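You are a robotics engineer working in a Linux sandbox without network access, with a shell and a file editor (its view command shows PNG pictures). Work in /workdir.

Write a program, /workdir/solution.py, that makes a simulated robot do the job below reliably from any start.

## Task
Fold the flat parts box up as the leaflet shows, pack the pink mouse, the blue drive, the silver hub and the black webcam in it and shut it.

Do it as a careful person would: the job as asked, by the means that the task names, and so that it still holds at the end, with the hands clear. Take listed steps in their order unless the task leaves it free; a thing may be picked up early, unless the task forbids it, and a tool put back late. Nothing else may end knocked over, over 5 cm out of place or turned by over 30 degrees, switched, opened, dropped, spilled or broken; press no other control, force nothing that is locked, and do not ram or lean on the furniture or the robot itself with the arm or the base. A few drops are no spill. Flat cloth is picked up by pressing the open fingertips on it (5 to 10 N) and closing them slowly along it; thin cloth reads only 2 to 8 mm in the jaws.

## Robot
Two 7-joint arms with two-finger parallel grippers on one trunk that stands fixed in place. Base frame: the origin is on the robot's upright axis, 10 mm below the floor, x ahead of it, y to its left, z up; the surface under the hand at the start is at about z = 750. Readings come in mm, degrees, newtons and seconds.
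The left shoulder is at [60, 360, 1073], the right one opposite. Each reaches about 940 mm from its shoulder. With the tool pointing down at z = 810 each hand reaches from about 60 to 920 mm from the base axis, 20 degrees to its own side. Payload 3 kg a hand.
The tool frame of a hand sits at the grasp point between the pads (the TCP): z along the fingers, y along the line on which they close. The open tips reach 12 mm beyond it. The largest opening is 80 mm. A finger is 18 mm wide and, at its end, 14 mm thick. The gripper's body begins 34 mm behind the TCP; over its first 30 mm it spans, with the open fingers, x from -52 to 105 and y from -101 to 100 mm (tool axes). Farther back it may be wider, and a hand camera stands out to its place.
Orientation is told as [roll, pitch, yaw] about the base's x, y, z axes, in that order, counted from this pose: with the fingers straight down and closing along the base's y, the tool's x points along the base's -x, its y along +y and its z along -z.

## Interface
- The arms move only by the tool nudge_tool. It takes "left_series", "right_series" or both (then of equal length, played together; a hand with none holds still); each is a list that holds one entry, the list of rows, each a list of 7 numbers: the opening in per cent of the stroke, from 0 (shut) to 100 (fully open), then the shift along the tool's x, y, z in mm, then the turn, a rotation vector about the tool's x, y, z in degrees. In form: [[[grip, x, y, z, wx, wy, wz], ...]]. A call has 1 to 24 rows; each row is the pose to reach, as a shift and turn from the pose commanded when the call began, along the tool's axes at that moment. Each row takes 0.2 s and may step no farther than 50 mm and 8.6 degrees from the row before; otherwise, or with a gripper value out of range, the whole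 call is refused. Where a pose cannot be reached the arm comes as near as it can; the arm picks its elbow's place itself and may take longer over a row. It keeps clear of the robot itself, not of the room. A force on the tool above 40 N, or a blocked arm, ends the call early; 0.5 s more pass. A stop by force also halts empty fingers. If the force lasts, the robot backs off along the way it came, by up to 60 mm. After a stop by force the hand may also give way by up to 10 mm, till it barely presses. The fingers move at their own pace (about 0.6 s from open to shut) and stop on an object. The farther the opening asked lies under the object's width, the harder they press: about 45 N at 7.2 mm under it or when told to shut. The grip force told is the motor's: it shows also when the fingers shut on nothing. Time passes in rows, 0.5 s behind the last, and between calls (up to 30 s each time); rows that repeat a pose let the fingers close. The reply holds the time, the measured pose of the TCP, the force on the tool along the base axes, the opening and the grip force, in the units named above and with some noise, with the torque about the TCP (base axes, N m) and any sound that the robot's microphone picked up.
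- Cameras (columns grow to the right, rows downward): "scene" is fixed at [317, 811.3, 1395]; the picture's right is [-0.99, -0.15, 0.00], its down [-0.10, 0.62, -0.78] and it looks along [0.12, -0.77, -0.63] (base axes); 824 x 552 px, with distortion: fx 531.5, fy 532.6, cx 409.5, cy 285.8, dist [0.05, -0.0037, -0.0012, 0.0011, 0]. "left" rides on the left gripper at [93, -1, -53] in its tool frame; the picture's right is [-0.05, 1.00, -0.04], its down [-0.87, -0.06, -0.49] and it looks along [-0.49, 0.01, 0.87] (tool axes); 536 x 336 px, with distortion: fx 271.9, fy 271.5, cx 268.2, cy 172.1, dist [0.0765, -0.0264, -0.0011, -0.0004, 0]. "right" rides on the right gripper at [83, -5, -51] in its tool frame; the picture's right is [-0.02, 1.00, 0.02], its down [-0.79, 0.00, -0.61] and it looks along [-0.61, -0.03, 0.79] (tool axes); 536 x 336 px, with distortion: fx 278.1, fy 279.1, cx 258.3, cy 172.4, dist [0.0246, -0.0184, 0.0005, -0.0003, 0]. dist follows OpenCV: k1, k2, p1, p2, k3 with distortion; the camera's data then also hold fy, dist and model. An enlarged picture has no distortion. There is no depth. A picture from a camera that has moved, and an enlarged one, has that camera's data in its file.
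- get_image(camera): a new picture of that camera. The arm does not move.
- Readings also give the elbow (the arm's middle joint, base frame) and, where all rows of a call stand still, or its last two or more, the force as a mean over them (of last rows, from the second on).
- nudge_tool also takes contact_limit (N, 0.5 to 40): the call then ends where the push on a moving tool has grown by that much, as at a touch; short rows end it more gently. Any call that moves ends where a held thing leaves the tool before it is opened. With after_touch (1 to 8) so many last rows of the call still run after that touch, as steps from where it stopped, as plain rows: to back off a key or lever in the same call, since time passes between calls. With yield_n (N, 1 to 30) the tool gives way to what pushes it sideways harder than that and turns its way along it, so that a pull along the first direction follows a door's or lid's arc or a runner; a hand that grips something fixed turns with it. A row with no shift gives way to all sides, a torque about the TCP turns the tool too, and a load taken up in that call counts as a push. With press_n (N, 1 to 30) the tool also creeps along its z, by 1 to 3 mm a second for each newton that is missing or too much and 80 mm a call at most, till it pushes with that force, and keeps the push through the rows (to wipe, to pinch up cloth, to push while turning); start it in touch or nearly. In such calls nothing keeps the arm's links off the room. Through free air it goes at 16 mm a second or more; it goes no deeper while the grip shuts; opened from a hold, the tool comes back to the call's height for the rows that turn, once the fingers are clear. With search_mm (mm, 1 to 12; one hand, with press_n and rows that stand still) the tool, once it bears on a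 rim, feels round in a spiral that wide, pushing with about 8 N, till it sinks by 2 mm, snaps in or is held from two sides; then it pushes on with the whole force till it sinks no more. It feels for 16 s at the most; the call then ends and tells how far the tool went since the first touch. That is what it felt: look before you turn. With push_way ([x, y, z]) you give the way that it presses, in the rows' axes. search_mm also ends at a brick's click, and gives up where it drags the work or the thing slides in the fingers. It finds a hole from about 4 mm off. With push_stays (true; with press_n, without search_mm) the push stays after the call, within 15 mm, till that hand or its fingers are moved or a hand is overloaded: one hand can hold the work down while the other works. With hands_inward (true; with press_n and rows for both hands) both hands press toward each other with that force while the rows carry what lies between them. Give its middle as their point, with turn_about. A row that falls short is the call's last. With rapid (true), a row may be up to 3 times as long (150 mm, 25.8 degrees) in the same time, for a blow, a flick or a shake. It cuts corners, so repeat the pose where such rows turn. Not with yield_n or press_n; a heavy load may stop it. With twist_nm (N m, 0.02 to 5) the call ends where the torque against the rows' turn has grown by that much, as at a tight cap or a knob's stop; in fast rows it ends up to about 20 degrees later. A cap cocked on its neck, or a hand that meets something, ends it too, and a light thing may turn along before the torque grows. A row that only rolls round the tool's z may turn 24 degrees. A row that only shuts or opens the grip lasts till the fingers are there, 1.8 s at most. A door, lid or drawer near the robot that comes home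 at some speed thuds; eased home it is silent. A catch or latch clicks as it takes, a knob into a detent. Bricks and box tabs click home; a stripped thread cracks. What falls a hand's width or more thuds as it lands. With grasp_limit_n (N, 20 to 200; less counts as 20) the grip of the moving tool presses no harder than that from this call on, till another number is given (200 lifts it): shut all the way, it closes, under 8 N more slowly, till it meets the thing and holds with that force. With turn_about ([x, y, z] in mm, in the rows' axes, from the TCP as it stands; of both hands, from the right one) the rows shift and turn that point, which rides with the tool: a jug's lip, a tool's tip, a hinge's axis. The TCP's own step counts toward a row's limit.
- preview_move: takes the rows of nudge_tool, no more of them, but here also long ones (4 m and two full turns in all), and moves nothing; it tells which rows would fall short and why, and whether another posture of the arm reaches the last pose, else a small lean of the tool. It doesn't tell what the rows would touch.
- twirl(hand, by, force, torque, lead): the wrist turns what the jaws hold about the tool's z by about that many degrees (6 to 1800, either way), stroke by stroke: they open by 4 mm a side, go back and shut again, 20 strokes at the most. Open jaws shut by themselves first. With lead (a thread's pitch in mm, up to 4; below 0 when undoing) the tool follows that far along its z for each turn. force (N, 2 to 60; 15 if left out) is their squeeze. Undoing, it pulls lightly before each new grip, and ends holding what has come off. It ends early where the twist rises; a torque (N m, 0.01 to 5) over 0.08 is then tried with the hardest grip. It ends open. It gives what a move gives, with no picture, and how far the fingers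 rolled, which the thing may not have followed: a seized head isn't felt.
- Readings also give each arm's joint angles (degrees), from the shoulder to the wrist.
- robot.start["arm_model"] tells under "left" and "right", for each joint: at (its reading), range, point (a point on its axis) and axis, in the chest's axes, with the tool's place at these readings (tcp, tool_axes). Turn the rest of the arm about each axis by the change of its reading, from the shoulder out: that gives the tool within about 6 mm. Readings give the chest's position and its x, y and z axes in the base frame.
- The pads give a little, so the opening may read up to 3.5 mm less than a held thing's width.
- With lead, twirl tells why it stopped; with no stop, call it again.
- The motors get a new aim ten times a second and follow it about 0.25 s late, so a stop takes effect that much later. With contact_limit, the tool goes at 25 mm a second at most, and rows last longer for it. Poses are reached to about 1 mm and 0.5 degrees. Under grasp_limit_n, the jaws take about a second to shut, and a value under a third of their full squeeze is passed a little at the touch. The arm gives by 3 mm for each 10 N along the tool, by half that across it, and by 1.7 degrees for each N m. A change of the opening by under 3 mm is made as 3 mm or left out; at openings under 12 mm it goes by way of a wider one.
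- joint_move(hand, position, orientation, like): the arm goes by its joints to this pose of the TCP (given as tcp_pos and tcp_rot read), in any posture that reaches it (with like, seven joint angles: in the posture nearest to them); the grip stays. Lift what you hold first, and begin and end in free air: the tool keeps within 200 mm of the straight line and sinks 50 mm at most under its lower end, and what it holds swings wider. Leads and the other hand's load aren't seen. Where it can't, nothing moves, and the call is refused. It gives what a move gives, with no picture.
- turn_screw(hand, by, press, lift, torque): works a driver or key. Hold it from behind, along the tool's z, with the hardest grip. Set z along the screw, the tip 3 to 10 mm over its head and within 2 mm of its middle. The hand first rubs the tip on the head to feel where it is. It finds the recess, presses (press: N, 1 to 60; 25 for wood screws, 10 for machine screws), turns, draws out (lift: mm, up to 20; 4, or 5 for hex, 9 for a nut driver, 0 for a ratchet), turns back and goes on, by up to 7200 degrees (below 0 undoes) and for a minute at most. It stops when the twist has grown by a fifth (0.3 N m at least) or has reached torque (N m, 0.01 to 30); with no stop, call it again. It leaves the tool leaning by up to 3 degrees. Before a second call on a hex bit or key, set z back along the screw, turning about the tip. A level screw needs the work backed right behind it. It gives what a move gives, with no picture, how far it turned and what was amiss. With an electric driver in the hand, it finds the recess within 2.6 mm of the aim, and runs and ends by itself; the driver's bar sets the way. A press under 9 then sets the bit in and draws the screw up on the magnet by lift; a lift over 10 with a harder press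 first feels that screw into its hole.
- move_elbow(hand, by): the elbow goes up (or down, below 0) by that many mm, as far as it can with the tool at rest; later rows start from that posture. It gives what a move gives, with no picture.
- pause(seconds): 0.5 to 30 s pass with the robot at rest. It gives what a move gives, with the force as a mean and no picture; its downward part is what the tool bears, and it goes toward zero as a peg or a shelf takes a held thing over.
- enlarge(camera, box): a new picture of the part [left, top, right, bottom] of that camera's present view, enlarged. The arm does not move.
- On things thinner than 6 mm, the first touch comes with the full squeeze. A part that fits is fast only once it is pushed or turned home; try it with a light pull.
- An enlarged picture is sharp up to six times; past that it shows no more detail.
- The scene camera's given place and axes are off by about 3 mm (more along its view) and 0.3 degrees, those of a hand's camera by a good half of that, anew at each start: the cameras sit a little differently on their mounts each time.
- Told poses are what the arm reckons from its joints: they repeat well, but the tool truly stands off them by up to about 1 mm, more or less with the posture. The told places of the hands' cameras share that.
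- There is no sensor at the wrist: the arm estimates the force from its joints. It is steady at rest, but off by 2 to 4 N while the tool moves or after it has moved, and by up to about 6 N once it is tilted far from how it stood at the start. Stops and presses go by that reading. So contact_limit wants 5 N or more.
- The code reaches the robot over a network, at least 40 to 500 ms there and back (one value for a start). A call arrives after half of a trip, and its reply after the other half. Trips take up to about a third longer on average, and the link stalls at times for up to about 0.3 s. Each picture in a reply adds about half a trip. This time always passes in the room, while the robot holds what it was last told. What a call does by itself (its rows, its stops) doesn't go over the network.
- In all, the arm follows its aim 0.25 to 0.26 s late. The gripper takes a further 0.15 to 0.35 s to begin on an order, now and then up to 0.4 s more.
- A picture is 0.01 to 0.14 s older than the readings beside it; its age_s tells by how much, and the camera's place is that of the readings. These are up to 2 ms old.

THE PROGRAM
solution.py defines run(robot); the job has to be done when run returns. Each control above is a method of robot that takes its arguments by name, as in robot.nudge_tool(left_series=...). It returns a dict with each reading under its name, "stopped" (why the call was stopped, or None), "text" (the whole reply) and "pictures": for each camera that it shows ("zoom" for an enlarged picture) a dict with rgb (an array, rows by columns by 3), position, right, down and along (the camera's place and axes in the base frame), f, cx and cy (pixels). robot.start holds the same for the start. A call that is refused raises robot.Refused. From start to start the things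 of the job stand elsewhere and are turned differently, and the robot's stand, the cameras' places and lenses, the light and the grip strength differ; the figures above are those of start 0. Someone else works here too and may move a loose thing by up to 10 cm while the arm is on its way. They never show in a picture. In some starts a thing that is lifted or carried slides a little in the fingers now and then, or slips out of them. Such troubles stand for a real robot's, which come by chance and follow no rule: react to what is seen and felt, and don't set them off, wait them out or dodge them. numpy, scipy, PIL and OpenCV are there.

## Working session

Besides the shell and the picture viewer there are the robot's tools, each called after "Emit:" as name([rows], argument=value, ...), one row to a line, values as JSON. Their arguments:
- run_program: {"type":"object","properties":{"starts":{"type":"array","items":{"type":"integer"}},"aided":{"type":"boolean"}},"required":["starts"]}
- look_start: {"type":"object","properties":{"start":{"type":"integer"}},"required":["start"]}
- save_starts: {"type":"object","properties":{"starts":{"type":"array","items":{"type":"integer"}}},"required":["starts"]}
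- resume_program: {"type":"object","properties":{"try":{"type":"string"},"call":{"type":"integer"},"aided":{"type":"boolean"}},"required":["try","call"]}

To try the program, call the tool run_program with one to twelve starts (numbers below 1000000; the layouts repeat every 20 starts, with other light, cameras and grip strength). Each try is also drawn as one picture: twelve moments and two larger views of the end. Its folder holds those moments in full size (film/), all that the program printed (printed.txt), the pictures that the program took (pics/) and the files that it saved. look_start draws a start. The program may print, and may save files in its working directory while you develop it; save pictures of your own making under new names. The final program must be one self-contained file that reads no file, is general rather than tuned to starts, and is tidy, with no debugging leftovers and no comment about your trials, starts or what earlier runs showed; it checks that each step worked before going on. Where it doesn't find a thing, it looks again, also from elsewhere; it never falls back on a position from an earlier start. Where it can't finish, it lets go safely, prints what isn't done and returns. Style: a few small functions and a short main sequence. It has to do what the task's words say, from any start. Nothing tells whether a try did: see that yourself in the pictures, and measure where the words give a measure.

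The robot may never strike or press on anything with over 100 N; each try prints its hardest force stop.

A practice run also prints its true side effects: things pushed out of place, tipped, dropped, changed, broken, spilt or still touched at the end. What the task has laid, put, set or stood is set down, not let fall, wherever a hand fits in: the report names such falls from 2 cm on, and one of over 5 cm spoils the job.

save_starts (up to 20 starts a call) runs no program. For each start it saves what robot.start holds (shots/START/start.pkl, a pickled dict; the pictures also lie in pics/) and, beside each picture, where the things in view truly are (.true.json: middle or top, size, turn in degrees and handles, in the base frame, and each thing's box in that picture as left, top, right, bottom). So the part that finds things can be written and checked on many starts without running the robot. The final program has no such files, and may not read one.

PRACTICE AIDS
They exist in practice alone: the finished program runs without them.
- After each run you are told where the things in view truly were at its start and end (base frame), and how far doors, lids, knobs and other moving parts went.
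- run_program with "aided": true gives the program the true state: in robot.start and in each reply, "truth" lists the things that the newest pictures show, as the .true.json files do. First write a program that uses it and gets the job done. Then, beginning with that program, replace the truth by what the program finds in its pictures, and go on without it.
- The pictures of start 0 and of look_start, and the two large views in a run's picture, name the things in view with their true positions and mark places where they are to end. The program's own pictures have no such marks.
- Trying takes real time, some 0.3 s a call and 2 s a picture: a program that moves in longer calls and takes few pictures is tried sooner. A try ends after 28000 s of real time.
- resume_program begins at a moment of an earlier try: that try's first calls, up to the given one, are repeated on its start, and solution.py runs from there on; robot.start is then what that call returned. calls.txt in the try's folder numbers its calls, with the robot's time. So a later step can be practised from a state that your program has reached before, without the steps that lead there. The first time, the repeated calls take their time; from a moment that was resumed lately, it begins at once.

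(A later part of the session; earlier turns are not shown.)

Emit:
run_program(starts=[14,48,60,62,72,56], aided=true)

```text
start 14: the program ran to its end; ended at 405 s after 217 calls; force stops 1, the hardest at 40 N; side effects: none; picture: runs/120_start14/film.png
truly, at the start (base frame, mm): flat parts box middle [458.0, 160.0, 745.0], turned -8.0 degrees; pink mouse middle [379.0, -285.0, 759.0], turned -151.0 degrees; flat parts box inside top [459.0, 162.0, 746.0], turned -8.0 degrees; blue drive middle [465.0, -179.0, 752.0], turned 73.0 degrees; silver hub middle [340.0, -162.0, 752.0], turned 83.0 degrees; black webcam middle [654.0, -156.0, 756.0], turned 141.0 degrees; box leaflet middle [772.0, 241.0, 876.0], turned -85.0 degrees; flat parts box right side middle [581.0, 143.0, 745.0], turned to 0.0 degrees (shut 90.0, open 0.0); flat parts box right back ear middle [596.0, 246.0, 745.0], turned to 0.0 degrees (shut 90.0, open 0.0); flat parts box right front ear middle [566.0, 37.0, 745.0], turned to -0.0 degrees (shut 90.0, open 0.0); flat parts box back wall middle [473.0, 263.0, 745.0], turned to -0.0 degrees (shut 90.0, open 0.0); flat parts box front wall middle [444.0, 57.0, 745.0], turned to -0.0 degrees (shut 90.0, open 0.0); flat parts box right lid wing middle [600.0, 348.0, 745.0], turned to 0.0 degrees (shut 90.0, open 0.0); flat parts box wall top middle [440.0, 31.0, 745.0], turned to -0.0 degrees (shut 90.0, open 0.0); flat parts box inner wall middle [437.0, 6.0, 745.0], turned to 0.0 degrees (shut 90.0, open 0.0); flat parts box lid middle [487.0, 361.0, 745.0], turned to 0.0 degrees (shut 90.0, open 0.0)
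truly, at the end (base frame, mm): flat parts box middle [570.0, 117.0, 745.0], turned 13.0 degrees; pink mouse middle [379.0, -285.0, 759.0], turned -151.0 degrees; flat parts box inside top [570.0, 119.0, 746.0], turned 13.0 degrees; blue drive middle [465.0, -179.0, 752.0], turned 73.0 degrees; silver hub middle [340.0, -162.0, 752.0], turned 83.0 degrees; black webcam middle [654.0, -156.0, 756.0], turned 141.0 degrees; flat parts box left side middle [457.0, 92.0, 762.0], turned to 50.6 degrees (shut 90.0, open 0.0); flat parts box left front ear middle [481.0, -12.0, 762.0], turned to -0.0 degrees (shut 90.0, open 0.0); flat parts box front wall middle [593.0, 16.0, 745.0], turned to 0.3 degrees (shut 90.0, open 0.0); flat parts box wall top middle [599.0, -10.0, 745.0], turned to -0.0 degrees (shut 90.0, open 0.0); flat parts box left back ear middle [435.0, 193.0, 762.0], turned to 0.0 degrees (shut 90.0, open 0.0); flat parts box inner wall middle [604.0, -34.0, 745.0], turned to 0.0 degrees (shut 90.0, open 0.0); flat parts box back wall middle [548.0, 219.0, 745.0], turned to -0.0 degrees (shut 90.0, open 0.0); flat parts box right side middle [691.0, 144.0, 750.0], turned to 13.9 degrees (shut 90.0, open 0.0); flat parts box right front ear middle [714.0, 40.0, 751.0], turned to 1.0 degrees (shut 90.0, open 0.0); flat parts box left lid wing middle [414.0, 294.0, 745.0], turned to 0.1 degrees (shut 90.0, open 0.0)
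truly, parts that move: flat parts box right side turns from 90 (shut) to 0 (open) degrees: 0 at the start, 0 to 44.4 on the way, 13.9 at the end; flat parts box right back ear turns from 90 (shut) to 0 (open) degrees: 0 at the start, 0 to 1.4 on the way, 1.1 at the end; flat parts box right front ear turns from 90 (shut) to 0 (open) degrees: -0 at the start, -0 to 1.2 on the way, 1 at the end; flat parts box back wall turns from 90 (shut) to 0 (open) degrees: -0 at the start, -0 to 14.3 on the way, -0 at the end; flat parts box front wall turns from 90 (shut) to 0 (open) degrees: -0 at the start, -0 to 0.3 on the way, 0.3 at the end; flat parts box right lid wing turns from 90 (shut) to 0 (open) degrees: 0 at the start, 0 to 6.3 on the way, 1.4 at the end; flat parts box wall top turns from 90 (shut) to 0 (open) degrees: -0 at the start, -0 to -0 on the way, -0 at the end; flat parts box inner wall turns from 90 (shut) to 0 (open) degrees: 0 at the start, 0 to 0 on the way, 0 at the end
@28 raise_left_s ls=44 e1,2,1 #48 rub_edge_ 40 N  R 
@140 flatten_side rs ls=51 rs=14 e1,3!rbe-36,3rbe-36,2,2!,2,2 R(the right side springs back) R(no hand finds room) R(no hand finds room) #213 take_hold slip R(no hand finds room) FAIL no hand finds room
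@217 end

start 48: the program ran to its end; ended at 412 s after 224 calls; force stops 1, the hardest at 40 N; side effects: none; picture: runs/120_start48/film.png
truly, at the start (base frame, mm): flat parts box middle [523.0, 68.0, 740.0], turned -2.0 degrees; pink mouse middle [435.0, -171.0, 755.0], turned -10.0 degrees; flat parts box inside top [523.0, 70.0, 741.0], turned -2.0 degrees; blue drive middle [351.0, -318.0, 747.0], turned -82.0 degrees; silver hub middle [607.0, -319.0, 747.0], turned 142.0 degrees; black webcam middle [309.0, -136.0, 752.0], turned -48.0 degrees; box leaflet middle [819.0, 76.0, 871.0], turned -94.0 degrees; flat parts box right back ear middle [650.0, 167.0, 740.0], turned to 0.0 degrees (shut 90.0, open 0.0); flat parts box right side middle [647.0, 64.0, 740.0], turned to 0.0 degrees (shut 90.0, open 0.0); flat parts box back wall middle [527.0, 172.0, 740.0], turned to -0.0 degrees (shut 90.0, open 0.0); flat parts box right lid wing middle [644.0, 270.0, 740.0], turned to 0.0 degrees (shut 90.0, open 0.0); flat parts box right front ear middle [643.0, -43.0, 740.0], turned to -0.0 degrees (shut 90.0, open 0.0); flat parts box lid middle [530.0, 271.0, 740.0], turned to 0.0 degrees (shut 90.0, open 0.0); flat parts box front wall middle [519.0, -36.0, 740.0], turned to -0.0 degrees (shut 90.0, open 0.0); flat parts box wall top middle [518.0, -62.0, 740.0], turned to -0.0 degrees (shut 90.0, open 0.0); flat parts box inner wall middle [517.0, -87.0, 740.0], turned to 0.0 degrees (shut 90.0, open 0.0)
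truly, at the end (base frame, mm): flat parts box middle [607.0, 144.0, 740.0], turned 3.0 degrees; pink mouse middle [435.0, -171.0, 755.0], turned -10.0 degrees; flat parts box inside top [607.0, 146.0, 741.0], turned 3.0 degrees; blue drive middle [351.0, -318.0, 747.0], turned -82.0 degrees; silver hub middle [607.0, -319.0, 747.0], turned 142.0 degrees; black webcam middle [309.0, -136.0, 752.0], turned -48.0 degrees; flat parts box left front ear middle [496.0, 32.0, 757.0], turned to -0.0 degrees (shut 90.0, open 0.0); flat parts box left side middle [491.0, 139.0, 757.0], turned to 48.2 degrees (shut 90.0, open 0.0); flat parts box front wall middle [612.0, 40.0, 740.0], turned to -0.0 degrees (shut 90.0, open 0.0); flat parts box wall top middle [613.0, 14.0, 740.0], turned to 0.0 degrees (shut 90.0, open 0.0); flat parts box left back ear middle [486.0, 242.0, 757.0], turned to 0.0 degrees (shut 90.0, open 0.0); flat parts box inner wall middle [615.0, -11.0, 740.0], turned to 0.0 degrees (shut 90.0, open 0.0); flat parts box back wall middle [602.0, 248.0, 740.0], turned to -0.0 degrees (shut 90.0, open 0.0); flat parts box right front ear middle [735.0, 43.0, 746.0], turned to 1.7 degrees (shut 90.0, open 0.0); flat parts box right side middle [731.0, 150.0, 745.0], turned to 14.2 degrees (shut 90.0, open 0.0); flat parts box left lid wing middle [484.0, 345.0, 740.0], turned to 0.1 degrees (shut 90.0, open 0.0)
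truly, parts that move: flat parts box right back ear turns from 90 (shut) to 0 (open) degrees: 0 at the start, 0 to 3.3 on the way, 1.1 at the end; flat parts box right side turns from 90 (shut) to 0 (open) degrees: 0 at the start, 0 to 41.7 on the way, 14.2 at the end; flat parts box back wall turns from 90 (shut) to 0 (open) degrees: -0 at the start, -0 to 3.8 on the way, -0 at the end; flat parts box right lid wing turns from 90 (shut) to 0 (open) degrees: 0 at the start, 0 to 33.3 on the way, 13.7 at the end; flat parts box right front ear turns from 90 (shut) to 0 (open) degrees: -0 at the start, -0 to 1.7 on the way, 1.7 at the end; flat parts box lid turns from 90 (shut) to 0 (open) degrees: 0 at the start, 0 to 1.2 on the way, 0 at the end; flat parts box front wall turns from 90 (shut) to 0 (open) degrees: -0 at the start, -0 to 0.1 on the way, -0 at the end; flat parts box wall top turns from 90 (shut) to 0 (open) degrees: -0 at the start, -0 to -0 on the way, 0 at the end
@29 raise_left_s ls=48 e2,3,4,3,3 #39 hold_down 40 N  R R(the left side springs back) 
@101 place_box t e3 #110 take_hold slip 
@150 flatten_side rs rs=14 e1,4!rbe-36rs-7rw-14,3rbe-36rw-14ls-12,2,1,1 R(the right side springs back) R(no hand finds room) #207 take_hold slip R(no hand finds room) #220 take_hold slip R(no hand finds room) FAIL no hand finds room
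@224 end

start 60: the program ran to its end; ended at 371 s after 205 calls; force stops 1, the hardest at 40 N; side effects: none; picture: runs/120_start60/film.png
truly, at the start (base frame, mm): flat parts box middle [424.0, 130.0, 751.0], turned -9.0 degrees; pink mouse middle [537.0, -290.0, 766.0], turned 94.0 degrees; flat parts box inside top [424.0, 132.0, 753.0], turned -9.0 degrees; blue drive middle [433.0, -289.0, 758.0], turned -172.0 degrees; silver hub middle [449.0, -140.0, 758.0], turned -151.0 degrees; black webcam middle [539.0, -172.0, 763.0], turned -101.0 degrees; flat parts box right back ear middle [563.0, 213.0, 751.0], turned to 0.0 degrees (shut 90.0, open 0.0); flat parts box right side middle [547.0, 111.0, 751.0], turned to 0.0 degrees (shut 90.0, open 0.0); flat parts box right lid wing middle [569.0, 316.0, 751.0], turned to 0.0 degrees (shut 90.0, open 0.0); box leaflet middle [754.0, 41.0, 882.0], turned -108.0 degrees; flat parts box back wall middle [440.0, 233.0, 751.0], turned to -0.0 degrees (shut 90.0, open 0.0); flat parts box inner wall middle [400.0, -23.0, 751.0], turned to 0.0 degrees (shut 90.0, open 0.0); flat parts box lid middle [456.0, 331.0, 751.0], turned to 0.0 degrees (shut 90.0, open 0.0); flat parts box wall top middle [404.0, 2.0, 751.0], turned to -0.0 degrees (shut 90.0, open 0.0); flat parts box right front ear middle [530.0, 5.0, 751.0], turned to -0.0 degrees (shut 90.0, open 0.0); flat parts box front wall middle [408.0, 27.0, 751.0], turned to -0.0 degrees (shut 90.0, open 0.0)
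truly, at the end (base frame, mm): flat parts box middle [558.0, 138.0, 751.0], turned -9.0 degrees; flat parts box inside top [558.0, 140.0, 753.0], turned -9.0 degrees; silver hub middle [449.0, -140.0, 758.0], turned -151.0 degrees; black webcam middle [539.0, -172.0, 763.0], turned -101.0 degrees; flat parts box left side middle [442.0, 156.0, 768.0], turned to 48.8 degrees (shut 90.0, open 0.0); flat parts box left front ear middle [427.0, 50.0, 768.0], turned to -0.0 degrees (shut 90.0, open 0.0); flat parts box front wall middle [542.0, 35.0, 751.0], turned to 0.0 degrees (shut 90.0, open 0.0); flat parts box wall top middle [538.0, 10.0, 751.0], turned to -0.0 degrees (shut 90.0, open 0.0); flat parts box left back ear middle [458.0, 258.0, 768.0], turned to -0.0 degrees (shut 90.0, open 0.0); flat parts box inner wall middle [534.0, -16.0, 751.0], turned to 0.0 degrees (shut 90.0, open 0.0); flat parts box back wall middle [573.0, 241.0, 751.0], turned to -0.0 degrees (shut 90.0, open 0.0); flat parts box right side middle [680.0, 120.0, 757.0], turned to 14.6 degrees (shut 90.0, open 0.0); flat parts box right front ear middle [663.0, 14.0, 757.0], turned to 1.2 degrees (shut 90.0, open 0.0); flat parts box left lid wing middle [475.0, 359.0, 751.0], turned to 0.1 degrees (shut 90.0, open 0.0); flat parts box lid middle [588.0, 339.0, 751.0], turned to 0.0 degrees (shut 90.0, open 0.0); flat parts box right back ear middle [695.0, 222.0, 757.0], turned to 0.9 degrees (shut 90.0, open 0.0)
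truly, parts that move: flat parts box right back ear turns from 90 (shut) to 0 (open) degrees: 0 at the start, 0 to 2.8 on the way, 0.9 at the end; flat parts box right side turns from 90 (shut) to 0 (open) degrees: 0 at the start, 0 to 42 on the way, 14.6 at the end; flat parts box right lid wing turns from 90 (shut) to 0 (open) degrees: 0 at the start, 0 to 34.6 on the way, 14.4 at the end; flat parts box back wall turns from 90 (shut) to 0 (open) degrees: -0 at the start, -0 to 2.9 on the way, -0 at the end; flat parts box inner wall turns from 90 (shut) to 0 (open) degrees: 0 at the start, 0 to 0 on the way, 0 at the end; flat parts box lid turns from 90 (shut) to 0 (open) degrees: 0 at the start, 0 to 1.1 on the way, 0 at the end; flat parts box wall top turns from 90 (shut) to 0 (open) degrees: -0 at the start, -0 to -0 on the way, -0 at the end; flat parts box right front ear turns from 90 (shut) to 0 (open) degrees: -0 at the start, -0 to 1.6 on the way, 1.2 at the end
@28 raise_left_s ls=45 e1,1,0 #48 rub_edge_ 40 N  R 
@132 flatten_side rs rs=15 e2,1!rbe-36rw-14,2rbe-36rw-14,1,1,1 R(the right side springs back) R(no hand finds room) R(no hand finds room) R(no hand finds room) FAIL no hand finds room
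@205 end

start 62: the program ran to its end; ended at 570 s after 264 calls; force stops 2, the hardest at 40 N; side effects: none; picture: runs/120_start62/film.png
truly, at the start (base frame, mm): flat parts box middle [616.0, 100.0, 738.0], turned 21.0 degrees; pink mouse middle [461.0, -157.0, 752.0], turned -139.0 degrees; flat parts box inside top [616.0, 102.0, 740.0], turned 21.0 degrees; blue drive middle [570.0, -201.0, 745.0], turned -138.0 degrees; silver hub middle [607.0, -281.0, 745.0], turned -22.0 degrees; black webcam middle [425.0, -291.0, 750.0], turned -49.0 degrees; flat parts box back wall middle [580.0, 198.0, 738.0], turned to -0.0 degrees (shut 90.0, open 0.0); flat parts box front wall middle [653.0, 2.0, 738.0], turned to -0.0 degrees (shut 90.0, open 0.0); flat parts box right side middle [733.0, 144.0, 738.0], turned to 0.0 degrees (shut 90.0, open 0.0); flat parts box left side middle [500.0, 56.0, 738.0], turned to 0.0 degrees (shut 90.0, open 0.0); flat parts box wall top middle [662.0, -22.0, 738.0], turned to -0.0 degrees (shut 90.0, open 0.0); flat parts box right back ear middle [696.0, 241.0, 738.0], turned to 0.0 degrees (shut 90.0, open 0.0); flat parts box right front ear middle [770.0, 44.0, 738.0], turned to -0.0 degrees (shut 90.0, open 0.0); flat parts box inner wall middle [671.0, -46.0, 738.0], turned to 0.0 degrees (shut 90.0, open 0.0); flat parts box left back ear middle [464.0, 153.0, 738.0], turned to 0.0 degrees (shut 90.0, open 0.0); flat parts box left front ear middle [538.0, -44.0, 738.0], turned to -0.0 degrees (shut 90.0, open 0.0)
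truly, at the end (base frame, mm): flat parts box middle [691.0, 144.0, 739.0], turned 2.0 degrees; pink mouse middle [461.0, -157.0, 752.0], turned -139.0 degrees; flat parts box inside top [691.0, 145.0, 740.0], turned 2.0 degrees; blue drive middle [570.0, -201.0, 745.0], turned -138.0 degrees; silver hub middle [607.0, -281.0, 745.0], turned -22.0 degrees; black webcam middle [425.0, -291.0, 750.0], turned -49.0 degrees; flat parts box left side middle [571.0, 141.0, 752.0], turned to 36.2 degrees (shut 90.0, open 0.0); flat parts box left front ear middle [574.0, 34.0, 752.0], turned to -0.0 degrees (shut 90.0, open 0.0); flat parts box front wall middle [694.0, 40.0, 739.0], turned to 0.1 degrees (shut 90.0, open 0.0); flat parts box left back ear middle [569.0, 244.0, 752.0], turned to 0.0 degrees (shut 90.0, open 0.0); flat parts box wall top middle [694.0, 14.0, 739.0], turned to 0.0 degrees (shut 90.0, open 0.0); flat parts box inner wall middle [695.0, -12.0, 739.0], turned to 0.0 degrees (shut 90.0, open 0.0); flat parts box back wall middle [688.0, 248.0, 739.0], turned to -0.0 degrees (shut 90.0, open 0.0); flat parts box left lid wing middle [571.0, 347.0, 739.0], turned to 0.6 degrees (shut 90.0, open 0.0); flat parts box right side middle [815.0, 147.0, 743.0], turned to 10.3 degrees (shut 90.0, open 0.0); flat parts box right front ear middle [817.0, 40.0, 743.0], turned to 0.9 degrees (shut 90.0, open 0.0)
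truly, parts that move: flat parts box back wall turns from 90 (shut) to 0 (open) degrees: -0 at the start, -0 to 8.8 on the way, -0 at the end; flat parts box front wall turns from 90 (shut) to 0 (open) degrees: -0 at the start, -0 to 0.1 on the way, 0.1 at the end; flat parts box right side turns from 90 (shut) to 0 (open) degrees: 0 at the start, 0 to 43.5 on the way, 10.3 at the end; flat parts box left side turns from 90 (shut) to 0 (open) degrees: 0 at the start, 0 to 91.6 on the way, 36.2 at the end; flat parts box wall top turns from 90 (shut) to 0 (open) degrees: -0 at the start, -0 to -0 on the way, 0 at the end; flat parts box right back ear turns from 90 (shut) to 0 (open) degrees: 0 at the start, 0 to 1.4 on the way, 0.9 at the end; flat parts box right front ear turns from 90 (shut) to 0 (open) degrees: -0 at the start, -0 to 3.9 on the way, 0.9 at the end; flat parts box inner wall turns from 90 (shut) to 0 (open) degrees: 0 at the start, 0 to 0 on the way, 0 at the end
@26 raise_left_s ls=45 e1,1,1,1 #45 rub_edge_ 40 N  R #66 rub_edge_ 40 N  R 
@103 place_box t e0 #112 take_hold slip 
@148 flatten_side rs ls=36 rs=10 e4,1!rbe-36,1rbe-36,3,1!rs-5rbe-36,1ls-10rbe-36,3,1!rbe-36,1rs-6rbe-36,2 R(the right side springs back) R(the right side springs back) R(the right side springs back) #260 take_hold slip R( left side is not in the fingers) FAIL the left side is not in the fingers
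@264 end

start 72: the program ran to its end; ended at 241 s after 135 calls; force stops 3, the hardest at 40 N; side effects: none; picture: runs/120_start72/film.png
truly, at the start (base frame, mm): flat parts box middle [391.0, 219.0, 740.0], turned 3.0 degrees; pink mouse middle [449.0, -101.0, 755.0], turned -125.0 degrees; flat parts box inside top [391.0, 221.0, 741.0], turned 3.0 degrees; blue drive middle [458.0, -7.0, 747.0], turned -22.0 degrees; silver hub middle [618.0, -48.0, 747.0], turned -4.0 degrees; black webcam middle [589.0, 109.0, 752.0], turned 20.0 degrees; flat parts box right lid wing middle [495.0, 430.0, 740.0], turned to 0.0 degrees (shut 90.0, open 0.0); flat parts box right back ear middle [510.0, 328.0, 740.0], turned to 0.0 degrees (shut 90.0, open 0.0); box leaflet middle [767.0, 303.0, 871.0], turned -76.0 degrees; flat parts box lid middle [381.0, 422.0, 740.0], turned to 0.0 degrees (shut 90.0, open 0.0); flat parts box lid flap middle [377.0, 516.0, 740.0], turned to 0.0 degrees (shut 90.0, open 0.0); flat parts box back wall middle [386.0, 323.0, 740.0], turned to -0.0 degrees (shut 90.0, open 0.0); flat parts box right side middle [515.0, 225.0, 740.0], turned to 0.0 degrees (shut 90.0, open 0.0); flat parts box left lid wing middle [267.0, 420.0, 740.0], turned to 0.0 degrees (shut 90.0, open 0.0)
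truly, at the end (base frame, mm): flat parts box middle [439.0, 226.0, 740.0], turned 6.0 degrees; flat parts box inside top [439.0, 228.0, 741.0], turned 6.0 degrees; silver hub middle [618.0, -48.0, 747.0], turned -4.0 degrees; black webcam middle [612.0, 102.0, 752.0], turned 36.0 degrees; flat parts box left side middle [317.0, 214.0, 747.0], turned to 17.2 degrees (shut 90.0, open 0.0); flat parts box left back ear middle [306.0, 317.0, 747.0], turned to 0.0 degrees (shut 90.0, open 0.0); flat parts box left front ear middle [327.0, 108.0, 747.0], turned to 0.0 degrees (shut 90.0, open 0.0); flat parts box front wall middle [449.0, 122.0, 740.0], turned to 0.0 degrees (shut 90.0, open 0.0); flat parts box back wall middle [429.0, 330.0, 740.0], turned to -0.0 degrees (shut 90.0, open 0.0); flat parts box wall top middle [452.0, 97.0, 740.0], turned to -0.0 degrees (shut 90.0, open 0.0); flat parts box inner wall middle [455.0, 71.0, 740.0], turned to 0.0 degrees (shut 90.0, open 0.0); flat parts box left lid wing middle [305.0, 420.0, 740.0], turned to 0.0 degrees (shut 90.0, open 0.0); flat parts box lid middle [419.0, 428.0, 740.0], turned to 0.0 degrees (shut 90.0, open 0.0); flat parts box right side middle [563.0, 238.0, 740.0], turned to 0.1 degrees (shut 90.0, open 0.0); flat parts box lid flap middle [409.0, 522.0, 740.0], turned to 0.0 degrees (shut 90.0, open 0.0); flat parts box right back ear middle [552.0, 342.0, 740.0], turned to 0.0 degrees (shut 90.0, open 0.0)
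truly, parts that move: flat parts box right lid wing turns from 90 (shut) to 0 (open) degrees: 0 at the start, 0 to 0 on the way, 0 at the end; flat parts box right back ear turns from 90 (shut) to 0 (open) degrees: 0 at the start, 0 to 0 on the way, 0 at the end; flat parts box lid turns from 90 (shut) to 0 (open) degrees: 0 at the start, 0 to 0 on the way, 0 at the end; flat parts box lid flap turns from 90 (shut) to 0 (open) degrees: 0 at the start, 0 to 0 on the way, 0 at the end; flat parts box back wall turns from 90 (shut) to 0 (open) degrees: -0 at the start, -0 to -0 on the way, -0 at the end; flat parts box right side turns from 90 (shut) to 0 (open) degrees: 0 at the start, 0 to 0.1 on the way, 0.1 at the end; flat parts box left lid wing turns from 90 (shut) to 0 (open) degrees: 0 at the start, 0 to 0 on the way, 0 at the end; flat parts box left back ear turns from 90 (shut) to 0 (open) degrees: 0 at the start, 0 to 0 on the way, 0 at the end
@28 raise_left_s ls=17 e2,1,1,1,1 #48 rub_edge_ 40 N  R #72 rub_edge_ 40 N  R #96 rub_edge_ 40 N  R R(the left side springs back) FAIL the left side springs back
@135 end

start 56: the program ran to its end; ended at 355 s after 203 calls; force stops 0; side effects: none; picture: runs/120_start56/film.png
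truly, at the start (base frame, mm): flat parts box middle [560.0, 222.0, 746.0], turned 36.0 degrees; pink mouse middle [633.0, -204.0, 759.0], turned -68.0 degrees; flat parts box inside top [559.0, 223.0, 747.0], turned 36.0 degrees; blue drive middle [522.0, -35.0, 753.0], turned -16.0 degrees; silver hub middle [666.0, -88.0, 754.0], turned 84.0 degrees; black webcam middle [490.0, -149.0, 757.0], turned -169.0 degrees; flat parts box right back ear middle [601.0, 378.0, 746.0], turned to 0.0 degrees (shut 90.0, open 0.0); flat parts box back wall middle [500.0, 307.0, 746.0], turned to -0.0 degrees (shut 90.0, open 0.0); flat parts box right side middle [661.0, 294.0, 746.0], turned to 0.0 degrees (shut 90.0, open 0.0); flat parts box right lid wing middle [533.0, 456.0, 746.0], turned to 0.0 degrees (shut 90.0, open 0.0); flat parts box lid middle [442.0, 387.0, 746.0], turned to 0.0 degrees (shut 90.0, open 0.0); flat parts box left back ear middle [399.0, 234.0, 746.0], turned to 0.0 degrees (shut 90.0, open 0.0); flat parts box front wall middle [621.0, 137.0, 746.0], turned to -0.0 degrees (shut 90.0, open 0.0); flat parts box right front ear middle [723.0, 207.0, 746.0], turned to -0.0 degrees (shut 90.0, open 0.0); flat parts box left side middle [459.0, 150.0, 746.0], turned to 0.0 degrees (shut 90.0, open 0.0); flat parts box left lid wing middle [347.0, 323.0, 746.0], turned to 0.0 degrees (shut 90.0, open 0.0)
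truly, at the end (base frame, mm): flat parts box middle [628.0, 202.0, 746.0], turned 6.0 degrees; pink mouse middle [633.0, -204.0, 759.0], turned -68.0 degrees; flat parts box inside top [628.0, 204.0, 747.0], turned 6.0 degrees; blue drive middle [522.0, -35.0, 753.0], turned -16.0 degrees; silver hub middle [666.0, -88.0, 754.0], turned 84.0 degrees; black webcam middle [490.0, -149.0, 757.0], turned -169.0 degrees; flat parts box left side middle [512.0, 190.0, 763.0], turned to 47.2 degrees (shut 90.0, open 0.0); flat parts box left front ear middle [523.0, 84.0, 762.0], turned to -0.0 degrees (shut 90.0, open 0.0); flat parts box front wall middle [639.0, 98.0, 746.0], turned to 0.1 degrees (shut 90.0, open 0.0); flat parts box left back ear middle [501.0, 293.0, 762.0], turned to 0.0 degrees (shut 90.0, open 0.0); flat parts box wall top middle [642.0, 72.0, 746.0], turned to -0.0 degrees (shut 90.0, open 0.0); flat parts box inner wall middle [645.0, 47.0, 746.0], turned to -0.0 degrees (shut 90.0, open 0.0); flat parts box back wall middle [617.0, 306.0, 746.0], turned to -0.0 degrees (shut 90.0, open 0.0); flat parts box right side middle [751.0, 215.0, 751.0], turned to 13.4 degrees (shut 90.0, open 0.0); flat parts box right front ear middle [762.0, 109.0, 751.0], turned to -0.1 degrees (shut 90.0, open 0.0); flat parts box left lid wing middle [493.0, 395.0, 746.0], turned to 0.1 degrees (shut 90.0, open 0.0)
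truly, parts that move: flat parts box right back ear turns from 90 (shut) to 0 (open) degrees: 0 at the start, 0 to 1.4 on the way, 1 at the end; flat parts box back wall turns from 90 (shut) to 0 (open) degrees: -0 at the start, -0 to 8.8 on the way, -0 at the end; flat parts box right side turns from 90 (shut) to 0 (open) degrees: 0 at the start, 0 to 44.3 on the way, 13.4 at the end; flat parts box right lid wing turns from 90 (shut) to 0 (open) degrees: 0 at the start, 0 to 21.4 on the way, 6.9 at the end; flat parts box lid turns from 90 (shut) to 0 (open) degrees: 0 at the start, 0 to 0.9 on the way, 0 at the end; flat parts box left back ear turns from 90 (shut) to 0 (open) degrees: 0 at the start, 0 to 0 on the way, 0 at the end; flat parts box front wall turns from 90 (shut) to 0 (open) degrees: -0 at the start, -0 to 0.2 on the way, 0.1 at the end; flat parts box right front ear turns from 90 (shut) to 0 (open) degrees: -0 at the start, -0.1 to -0 on the way, -0.1 at the end
@104 flatten_side rs rs=13 e4rs-7,2!rbe-36rs-7,2rbe-36rs-10,3rs+68,1!rbe-36rs-5,1rbe-36rs-6,5rs+70,1!rs+68,4rs+68 R(the right side springs back) #148 take_hold slip R(the right side springs back) R(no hand finds room) R(no hand finds room) FAIL no hand finds room
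@203 end
```

```bash
cd /workdir; dev/lg 120 60 36 75 | cut -c1-150; dev/lg 120 60 100 158 | cut -c1-150
```

```text
#36 descend l 20,11,31 ln25 F1,1,0 g80.1:0N 
#37 descend l 20,12,7 ln25 F-2,1,4 g80.1:0N 
#38 hold_down l 20,12,7 ln25 F-9,3,25 g80.1:0N 
#39 reach r -199,-122,130 ln0 F0,-1,1 g80.1:0N 
#40 reach r -210,-51,110 ln0 F-1,-1,0 g80.1:0N 
   way 0 of 2
#41 descend r -210,-52,111 ln0 F-2,-1,-0 g13.8:0N 
#42 descend r -210,-52,111 ln0 F-2,-1,-0 g13.8:0N 
#43 descend r -210,-52,64 ln0 F1,1,0 g13.8:0N 
#44 descend r -210,-52,39 ln0 F0,-1,2 g13.8:0N 
#45 rub_edge_ r -171,-13,0 ln1 F-3,-2,4 g13.8:0N 
#46 rub_edge_ r -166,-12,0 ln1 F-7,-2,3 g13.3:0N 
#47 rub_edge_ r -164,-12,0 ln1 F-14,-2,4 g12.2:0N box+3,-0,-0.0
#48 rub_edge_ r -159,-12,8 ln1 F-2,-1,0 g13.8:0N box+8,-0,-0.0
   !! stopped in row 5 (left hand): 40 N 
RETRY raise left side failed: the right arm stopped in row 5 (left hand): the force on the tool passed its limit at 40 N (the readings are f
#49 let_go r -160,-12,8 ln1 F-1,-1,0 g31.7:0N box+8,-0,-0.0
#50 rise r -160,-12,110 ln1 F-1,-1,-2 g31.7:0N box+8,-0,-0.0
#51 rise l 24,12,109 ln24 F1,-1,-1 g80.1:0N box+8,-0,-0.0
#52 stand_by r -135,-171,130 ln1 F-2,1,-0 g31.7:0N box+8,-0,-0.0
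#53 stand_by r 117,-641,280 ln0 F-2,2,-2 g31.7:0N box+8,-0,-0.0
#54 reach l 20,12,231 ln0 F-0,-0,-2 g80.1:0N box+8,-0,-0.0
   way 2 of 12
#56 views_ove l 20,12,110 ln0 F1,-0,-1 g80.1:0N box+8,-0,-0.0
#57 LOOK True {'ls': 0} 
#58 descend l 20,12,111 ln25 F-1,1,-0 g80.1:0N 
#59 descend l 20,12,111 ln25 F-0,0,-0 g80.1:0N 
#60 descend l 20,12,30 ln25 F0,-1,-0 g80.1:0N 
#61 descend l 20,12,7 ln25 F-1,1,2 g80.1:0N 
#62 hold_down l 21,12,7 ln25 F-10,4,27 g80.1:0N 
#63 reach r -199,-121,130 ln0 F-1,-1,0 g31.7:0N box+1,-1,-0.5
#64 reach r -209,-53,110 ln0 F-0,0,-0 g31.7:0N box+1,-1,-0.5
   way 0 of 2
#65 descend r -209,-52,110 ln0 F-0,1,-0 g13.8:0N box+1,-1,-0.5
#66 descend r -209,-52,110 ln0 F-0,1,-0 g13.8:0N box+1,-1,-0.5
#67 descend r -210,-53,64 ln0 F-2,-1,0 g13.8:0N box+1,-1,-0.5
#68 descend r -209,-52,39 ln0 F-2,-1,-1 g13.8:0N box+1,-1,-0.5
#69 rub_edge_ r -170,-13,0 ln1 F-1,-3,4 g13.8:0N box+1,-1,-0.5
#70 rub_edge_ r -166,-12,0 ln1 F-6,-2,2 g13.3:0N box+1,-1,-0.5
#71 rub_edge_ r -162,-13,0 ln1 F-14,-2,3 g12.2:0N box+5,-1,-0.5
#72 rub_edge_ r -158,-13,10 ln0 F-11,-1,-3 g12.2:0N box+6,-1,+0.5 ls=13
#73 rub_edge_ r -153,-13,21 ln4 F-11,0,-2 g12.2:0N box+6,-1,+0.5 ls=31
#74 rub_edge_ r -146,-13,29 ln7 F-11,-3,-0 g12.5:0N box+6,-1,+0.5 ls=46
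#75 rub_edge_ r -178,-12,29 ln7 F-1,-1,2 g13.8:0N box+6,-1,+0.5 ls=19
#100 let_go l -99,-0,34 ln1 F1,-0,-0 g31.7:0N box+19,-4,-0.3 ls=45
#101 rise l -102,0,102 ln0 F0,-1,-0 g31.7:0N box+19,-4,-0.3
===== raise_right_
#102 rise l -102,0,110 ln0 F0,0,-0 g31.7:0N box+19,-4,-0.3
#103 stand_by l -119,340,280 ln0 F1,-1,-0 g31.7:0N box+19,-4,-0.3
#104 reach r -101,-52,230 ln0 F-0,-1,-0 g80.1:0N box+19,-4,-0.3
   way 2 of 6
#106 views_ove r -101,-52,110 ln0 F-1,-0,1 g0.0:21N box+19,-4,-0.3
#107 LOOK True {} 
#108 descend r -101,-52,111 ln28 F-3,-1,-0 g80.1:0N 
#109 descend r -102,-52,110 ln28 F-3,-0,0 g80.1:0N 
#110 descend r -102,-52,38 ln28 F-1,-0,-1 g80.1:0N 
#111 descend r -101,-51,13 ln28 F-2,-0,2 g80.1:0N 
#112 take_hold r -101,-51,29 ln28 F-2,0,3 g11.4:14N box+21,+1,+1.9 ls=53
#113 grip_card r -99,-50,33 ln28 F-0,-2,12 g7.8:32N box+21,-2,-0.1 ls=61
#114 reach l 122,50,111 ln17 F0,-0,0 g31.7:0N box+21,-2,-0.1
   way 4 of 9
#115 descend l 121,50,111 ln17 F0,-0,-0 g13.8:0N box+21,-2,-0.1
#116 descend l 121,50,111 ln17 F0,-1,-0 g13.8:0N box+21,-2,-0.1
#117 descend l 122,50,35 ln17 F-1,0,-0 g13.8:0N box+21,-2,-0.1
#118 descend l 122,50,10 ln17 F1,-0,0 g13.8:0N box+21,-2,-0.1
#119 hold_down l 122,50,8 ln16 F-9,-1,22 g13.0:0N box+21,-2,-0.1
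#120 raise_rig r -30,-50,180 ln28 F1,4,-9 g2.6:33N box+45,-4,-0.1 TILT42 bw=3 ls=46 rbe=3 rs=42 rw=35
#121 rise l 122,50,48 ln17 F-1,-0,-1 g13.8:0N box+49,-7,-1.1 TILT38 bw=1 ls=52 rs=20 rw=15
#122 raise_rig r -100,-51,38 ln29 F-2,-9,29 g2.3:33N box+4,-3,-0.1 ls=88
#123 let_go r -100,-51,38 ln28 F0,-1,1 g32.2:1N box+14,-1,+1.9 ls=49
#124 rise r -101,-51,98 ln28 F-1,-1,-1 g32.2:0N box+14,-1,+1.9 ls=47
#125 let_go l 122,50,48 ln17 F-0,0,-0 g31.7:0N box+14,-1,+1.9
#126 rise l 122,50,110 ln17 F-0,-1,-1 g31.7:0N box+14,-1,+1.9
#127 rise r -101,-52,110 ln28 F-1,-1,-2 g32.2:0N box+14,-1,+1.9
#128 stand_by r 129,-663,280 ln0 F-1,1,-1 g32.2:0N box+14,-1,+1.9
#129 reach l 122,0,230 ln0 F-1,-0,-1 g31.7:0N box+14,-1,+1.9
   way 0 of 4
#131 views_ove l 122,0,110 ln0 F-0,-0,-1 g80.1:0N box+14,-1,+1.9
#132 LOOK True {'rs': 15} 
===== flatten_side rs
#133 stand_by l -145,347,280 ln0 F1,-0,0 g80.1:0N 
#134 reach r -101,-49,230 ln0 F-0,0,-1 g32.2:0N 
   way 0 of 4
#136 views_ove r -101,-48,110 ln0 F-1,-1,-0 g0.0:24N 
#137 LOOK True {'rs': 21} 
#138 descend r -101,-49,110 ln30 F-2,-1,-0 g79.8:0N 
#139 descend r -101,-49,110 ln30 F-2,-1,0 g79.8:0N 
#140 descend r -101,-49,41 ln30 F-2,-2,1 g79.8:0N 
#141 descend r -101,-48,15 ln30 F1,-2,2 g79.8:0N 
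#142 take_hold r -99,-48,31 ln30 F2,0,6 g9.9:18N box+21,+0,+0.6 ls=58
#143 grip_card r -98,-47,32 ln30 F2,-2,11 g8.1:26N box+19,-1,+0.6 ls=63
#144 reach l 153,45,110 ln0 F-1,-0,1 g80.1:0N box+19,-1,+0.6 rbe=1
   way 0 of 2
#145 descend l 159,45,110 ln0 F-1,1,-1 g24.2:0N box+19,-1,+0.6
#146 descend l 159,45,110 ln0 F-1,1,-1 g24.2:0N box+19,-1,+0.6
#147 descend l 159,44,27 ln0 F-0,0,-0 g24.2:0N box+19,-1,+0.6
#148 descend l 160,45,4 ln0 F2,1,1 g24.2:0N box+19,-1,+0.6 rs=1
#149 flatten_s l 83,45,35 ln0 F1,0,-0 g24.2:0N box+19,-1,+0.6 rs=9
#150 flatten_s l 79,45,30 ln0 F0,0,-0 g24.2:0N box+19,-1,+0.6
#151 flatten_s l 68,45,3 ln1 F1,1,30 g24.2:0N box+19,-1,+0.6
#152 flatten_s l 83,45,40 ln0 F-1,-0,-1 g24.2:0N box+19,-1,+0.6
#153 let_go r -96,-47,37 ln31 F-1,-1,-3 g32.5:0N box+18,-0,+1.6 ls=49
#154 rise r -102,-48,99 ln30 F-3,-1,-2 g32.5:0N box+18,-0,+1.6 ls=47
#155 let_go l 83,45,40 ln0 F-1,0,-2 g32.2:0N box+18,-0,+1.6
#156 rise l 82,45,110 ln0 F-1,-1,-2 g32.2:0N box+18,-0,+1.6
#157 rise r -101,-48,109 ln30 F-1,-2,-1 g32.5:0N box+18,-0,+1.6
#158 stand_by r 100,-665,280 ln0 F-1,-0,0 g32.5:0N box+18,-0,+1.6
```

```bash
cd /workdir && for s in 14 62 72 56 48; do echo == $s; grep -A1 -E "rub_edge|hold_down" runs/120_start$s/log.txt | grep -E "rub_edge|!!|hold_d" | head -24| cut -c1-130; done
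```

```text
== 14
#38 hold_down l 20,12,7 ln25 F-8,4,28 g79.9:0N 
#45 rub_edge_ r -172,-12,1 ln1 F-2,-1,3 g13.7:0N 
#46 rub_edge_ r -167,-12,1 ln1 F-5,-1,1 g13.0:0N 
#47 rub_edge_ r -163,-12,1 ln1 F-16,-5,5 g11.5:0N box+4,+0,+0.1
#48 rub_edge_ r -161,-13,1 ln1 F-1,1,0 g13.7:0N box+8,+1,+0.1
   !! stopped in row 3 (left hand): 40 N 
#62 hold_down l 20,12,6 ln25 F-9,4,26 g79.9:0N 
#69 rub_edge_ r -172,-12,1 ln1 F-1,-3,3 g13.7:0N 
#70 rub_edge_ r -167,-12,1 ln1 F-7,-1,3 g13.0:0N 
#71 rub_edge_ r -163,-12,1 ln1 F-14,-0,2 g11.9:0N box+4,+0,+0.1
#72 rub_edge_ r -159,-13,10 ln1 F-14,-2,-3 g11.9:0N box+6,+0,+0.1 ls=11
#73 rub_edge_ r -155,-13,20 ln4 F-13,-2,-2 g12.2:0N box+7,+0,+0.1 ls=27
#74 rub_edge_ r -148,-12,29 ln7 F-11,-4,0 g12.6:0N box+7,+0,+0.1 ls=43
#75 rub_edge_ r -179,-12,29 ln7 F-1,1,-1 g13.7:0N box+7,+0,+0.1 ls=17
#123 hold_down l 122,50,5 ln7 F-8,3,21 g14.8:1N box+23,-1,+0.7
== 62
#36 hold_down l 22,11,7 ln25 F-8,5,27 g80.0:0N 
#42 rub_edge_ r -171,-13,0 ln1 F2,-3,1 g14.0:1N box+1,-1,+0.6
#43 rub_edge_ r -166,-12,0 ln1 F-4,-2,4 g12.9:0N box+1,-1,+0.6
#44 rub_edge_ r -163,-12,1 ln2 F-14,-3,7 g11.3:0N box+4,-1,+0.6
#45 rub_edge_ r -160,-13,1 ln2 F2,-2,0 g13.7:0N box+8,-0,+0.6
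   !! stopped in row 3 (left hand): 40 N 
#58 hold_down l 21,11,6 ln25 F-10,8,26 g80.0:0N 
#64 rub_edge_ r -171,-11,0 ln1 F1,-1,3 g13.7:0N box+1,-0,+0.6
#65 rub_edge_ r -166,-12,0 ln1 F-4,-1,5 g12.9:0N box+1,-0,+0.6
#66 rub_edge_ r -163,-13,1 ln1 F-0,-1,2 g13.7:0N box+5,-1,+0.6
   !! stopped in row 4 (left hand): 40 N 
#79 hold_down l 21,12,7 ln25 F-9,6,27 g80.0:0N 
#85 rub_edge_ r -171,-12,0 ln1 F1,-3,2 g13.7:0N box+2,-1,+0.7
#86 rub_edge_ r -166,-12,0 ln1 F-4,-3,4 g12.9:0N box+2,-1,+0.7
#87 rub_edge_ r -163,-12,1 ln1 F-14,-4,8 g11.3:0N box+4,-0,-0.3
#88 rub_edge_ r -158,-13,9 ln1 F-11,-3,-1 g11.7:0N box+7,-1,+0.7 ls=11
#89 rub_edge_ r -154,-13,19 ln3 F-11,-3,0 g11.7:0N box+7,-1,+0.7 ls=27
#90 rub_edge_ r -146,-13,29 ln7 F-10,-3,4 g12.1:0N box+7,-1,+0.7 ls=44
#91 rub_edge_ r -177,-12,29 ln7 F1,-1,0 g13.7:0N box+7,-1,+0.7 ls=18
#135 hold_down l 122,50,8 ln17 F-12,1,22 g12.9:0N box+23,-2,-0.3
== 72
#38 hold_down l 21,12,6 ln25 F-7,0,26 g79.8:0N 
#45 rub_edge_ r -172,-12,0 ln1 F-0,1,4 g13.4:0N 
#46 rub_edge_ r -167,-12,0 ln1 F-5,2,5 g12.8:0N 
#47 rub_edge_ r -163,-12,0 ln1 F-14,0,6 g11.5:0N box+3,+1,+0.4
#48 rub_edge_ r -162,-12,0 ln1 F2,0,-1 g13.7:0N box+8,+2,+0.4
   !! stopped in row 2 (left hand): 40 N 
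#62 hold_down l 21,12,6 ln25 F-4,4,24 g80.0:0N 
#69 rub_edge_ r -170,-12,0 ln1 F1,0,2 g13.7:0N 
#70 rub_edge_ r -167,-12,0 ln1 F-4,-0,4 g12.8:0N 
#71 rub_edge_ r -163,-12,0 ln2 F-15,-5,5 g11.1:0N box+3,+0,+0.2
#72 rub_edge_ r -162,-12,1 ln2 F0,2,-1 g13.7:0N box+8,+1,+0.2
   !! stopped in row 2 (left hand): 40 N 
#86 hold_down l 20,12,6 ln25 F-7,3,26 g80.0:0N 
#93 rub_edge_ r -171,-12,0 ln1 F1,-1,1 g13.7:0N 
#94 rub_edge_ r -166,-12,0 ln1 F-4,-1,4 g13.0:0N 
#95 rub_edge_ r -163,-12,1 ln1 F-15,-2,5 g11.1:0N box+3,+1,-0.6
#96 rub_edge_ r -161,-12,0 ln1 F1,0,-1 g13.7:0N box+8,+1,+0.4
   !! stopped in row 2 (left hand): 40 N 
#110 hold_down l 20,12,6 ln25 F-9,4,27 g80.0:0N 
#117 rub_edge_ r -171,-12,0 ln1 F1,2,3 g13.7:0N box+1,+1,-0.5
#118 rub_edge_ r -166,-12,0 ln1 F-4,1,3 g13.0:0N box+1,+1,-0.5
#119 rub_edge_ r -162,-12,1 ln1 F-14,0,5 g11.1:0N box+4,+1,-0.5
#120 rub_edge_ r -157,-12,8 ln1 F-13,-0,-2 g11.3:0N box+8,+1,+0.5 ls=10
#121 rub_edge_ r -153,-12,20 ln4 F-12,-3,0 g11.8:0N box+8,+1,+0.5 ls=29
== 56
#36 hold_down l 21,12,7 ln25 F-7,9,28 g79.9:0N 
#42 rub_edge_ r -171,-12,-0 ln1 F-2,-1,2 g14.4:0N 
#43 rub_edge_ r -167,-12,0 ln1 F-9,-2,3 g13.6:0N 
#44 rub_edge_ r -165,-12,0 ln1 F-15,-4,7 g12.9:0N box+3,-0,+0.6
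#45 rub_edge_ r -161,-12,8 ln1 F-12,-2,-4 g13.2:0N box+5,-0,+0.6 ls=11
#46 rub_edge_ r -157,-13,20 ln3 F-10,-1,-1 g13.2:0N box+5,-0,+0.6 ls=28
#47 rub_edge_ r -150,-13,28 ln7 F-10,-2,2 g13.3:0N box+5,-0,+0.6 ls=44
#48 rub_edge_ r -181,-12,29 ln7 F-0,-2,0 g14.4:0N box+5,-0,+0.6 ls=17
#91 hold_down l 122,50,8 ln16 F-5,2,22 g13.2:0N box+23,-1,-0.8
== 48
#39 hold_down l 20,12,7 ln25 F-0,0,1 g80.0:0N box-0,+2,+0.6
   !! stopped in row 3 (left hand): 40 N 
#49 hold_down l 21,12,6 ln25 F-8,4,25 g80.0:0N 
#56 rub_edge_ r -171,-12,0 ln1 F1,0,-1 g13.6:0N 
#57 rub_edge_ r -166,-13,0 ln1 F-2,-2,3 g12.8:0N 
#58 rub_edge_ r -159,-13,0 ln1 F-12,-3,3 g11.3:0N box+7,+1,+0.5
#59 rub_edge_ r -156,-13,9 ln1 F-15,-3,-1 g11.0:0N box+8,+1,+0.5 ls=12
#60 rub_edge_ r -151,-13,20 ln4 F-10,-2,0 g11.6:0N box+9,+1,+0.5 ls=30
#61 rub_edge_ r -144,-13,29 ln7 F-10,-3,2 g11.9:0N box+9,+1,+0.5 ls=45
#62 rub_edge_ r -175,-13,29 ln7 F2,1,-1 g13.6:0N box+9,+1,+0.5 ls=18
#83 hold_down l 20,12,6 ln25 F-10,3,26 g80.0:0N box+1,+2,+0.3
#137 hold_down l 123,50,8 ln17 F-10,-1,21 g13.3:0N box+21,-1,+0.2
```

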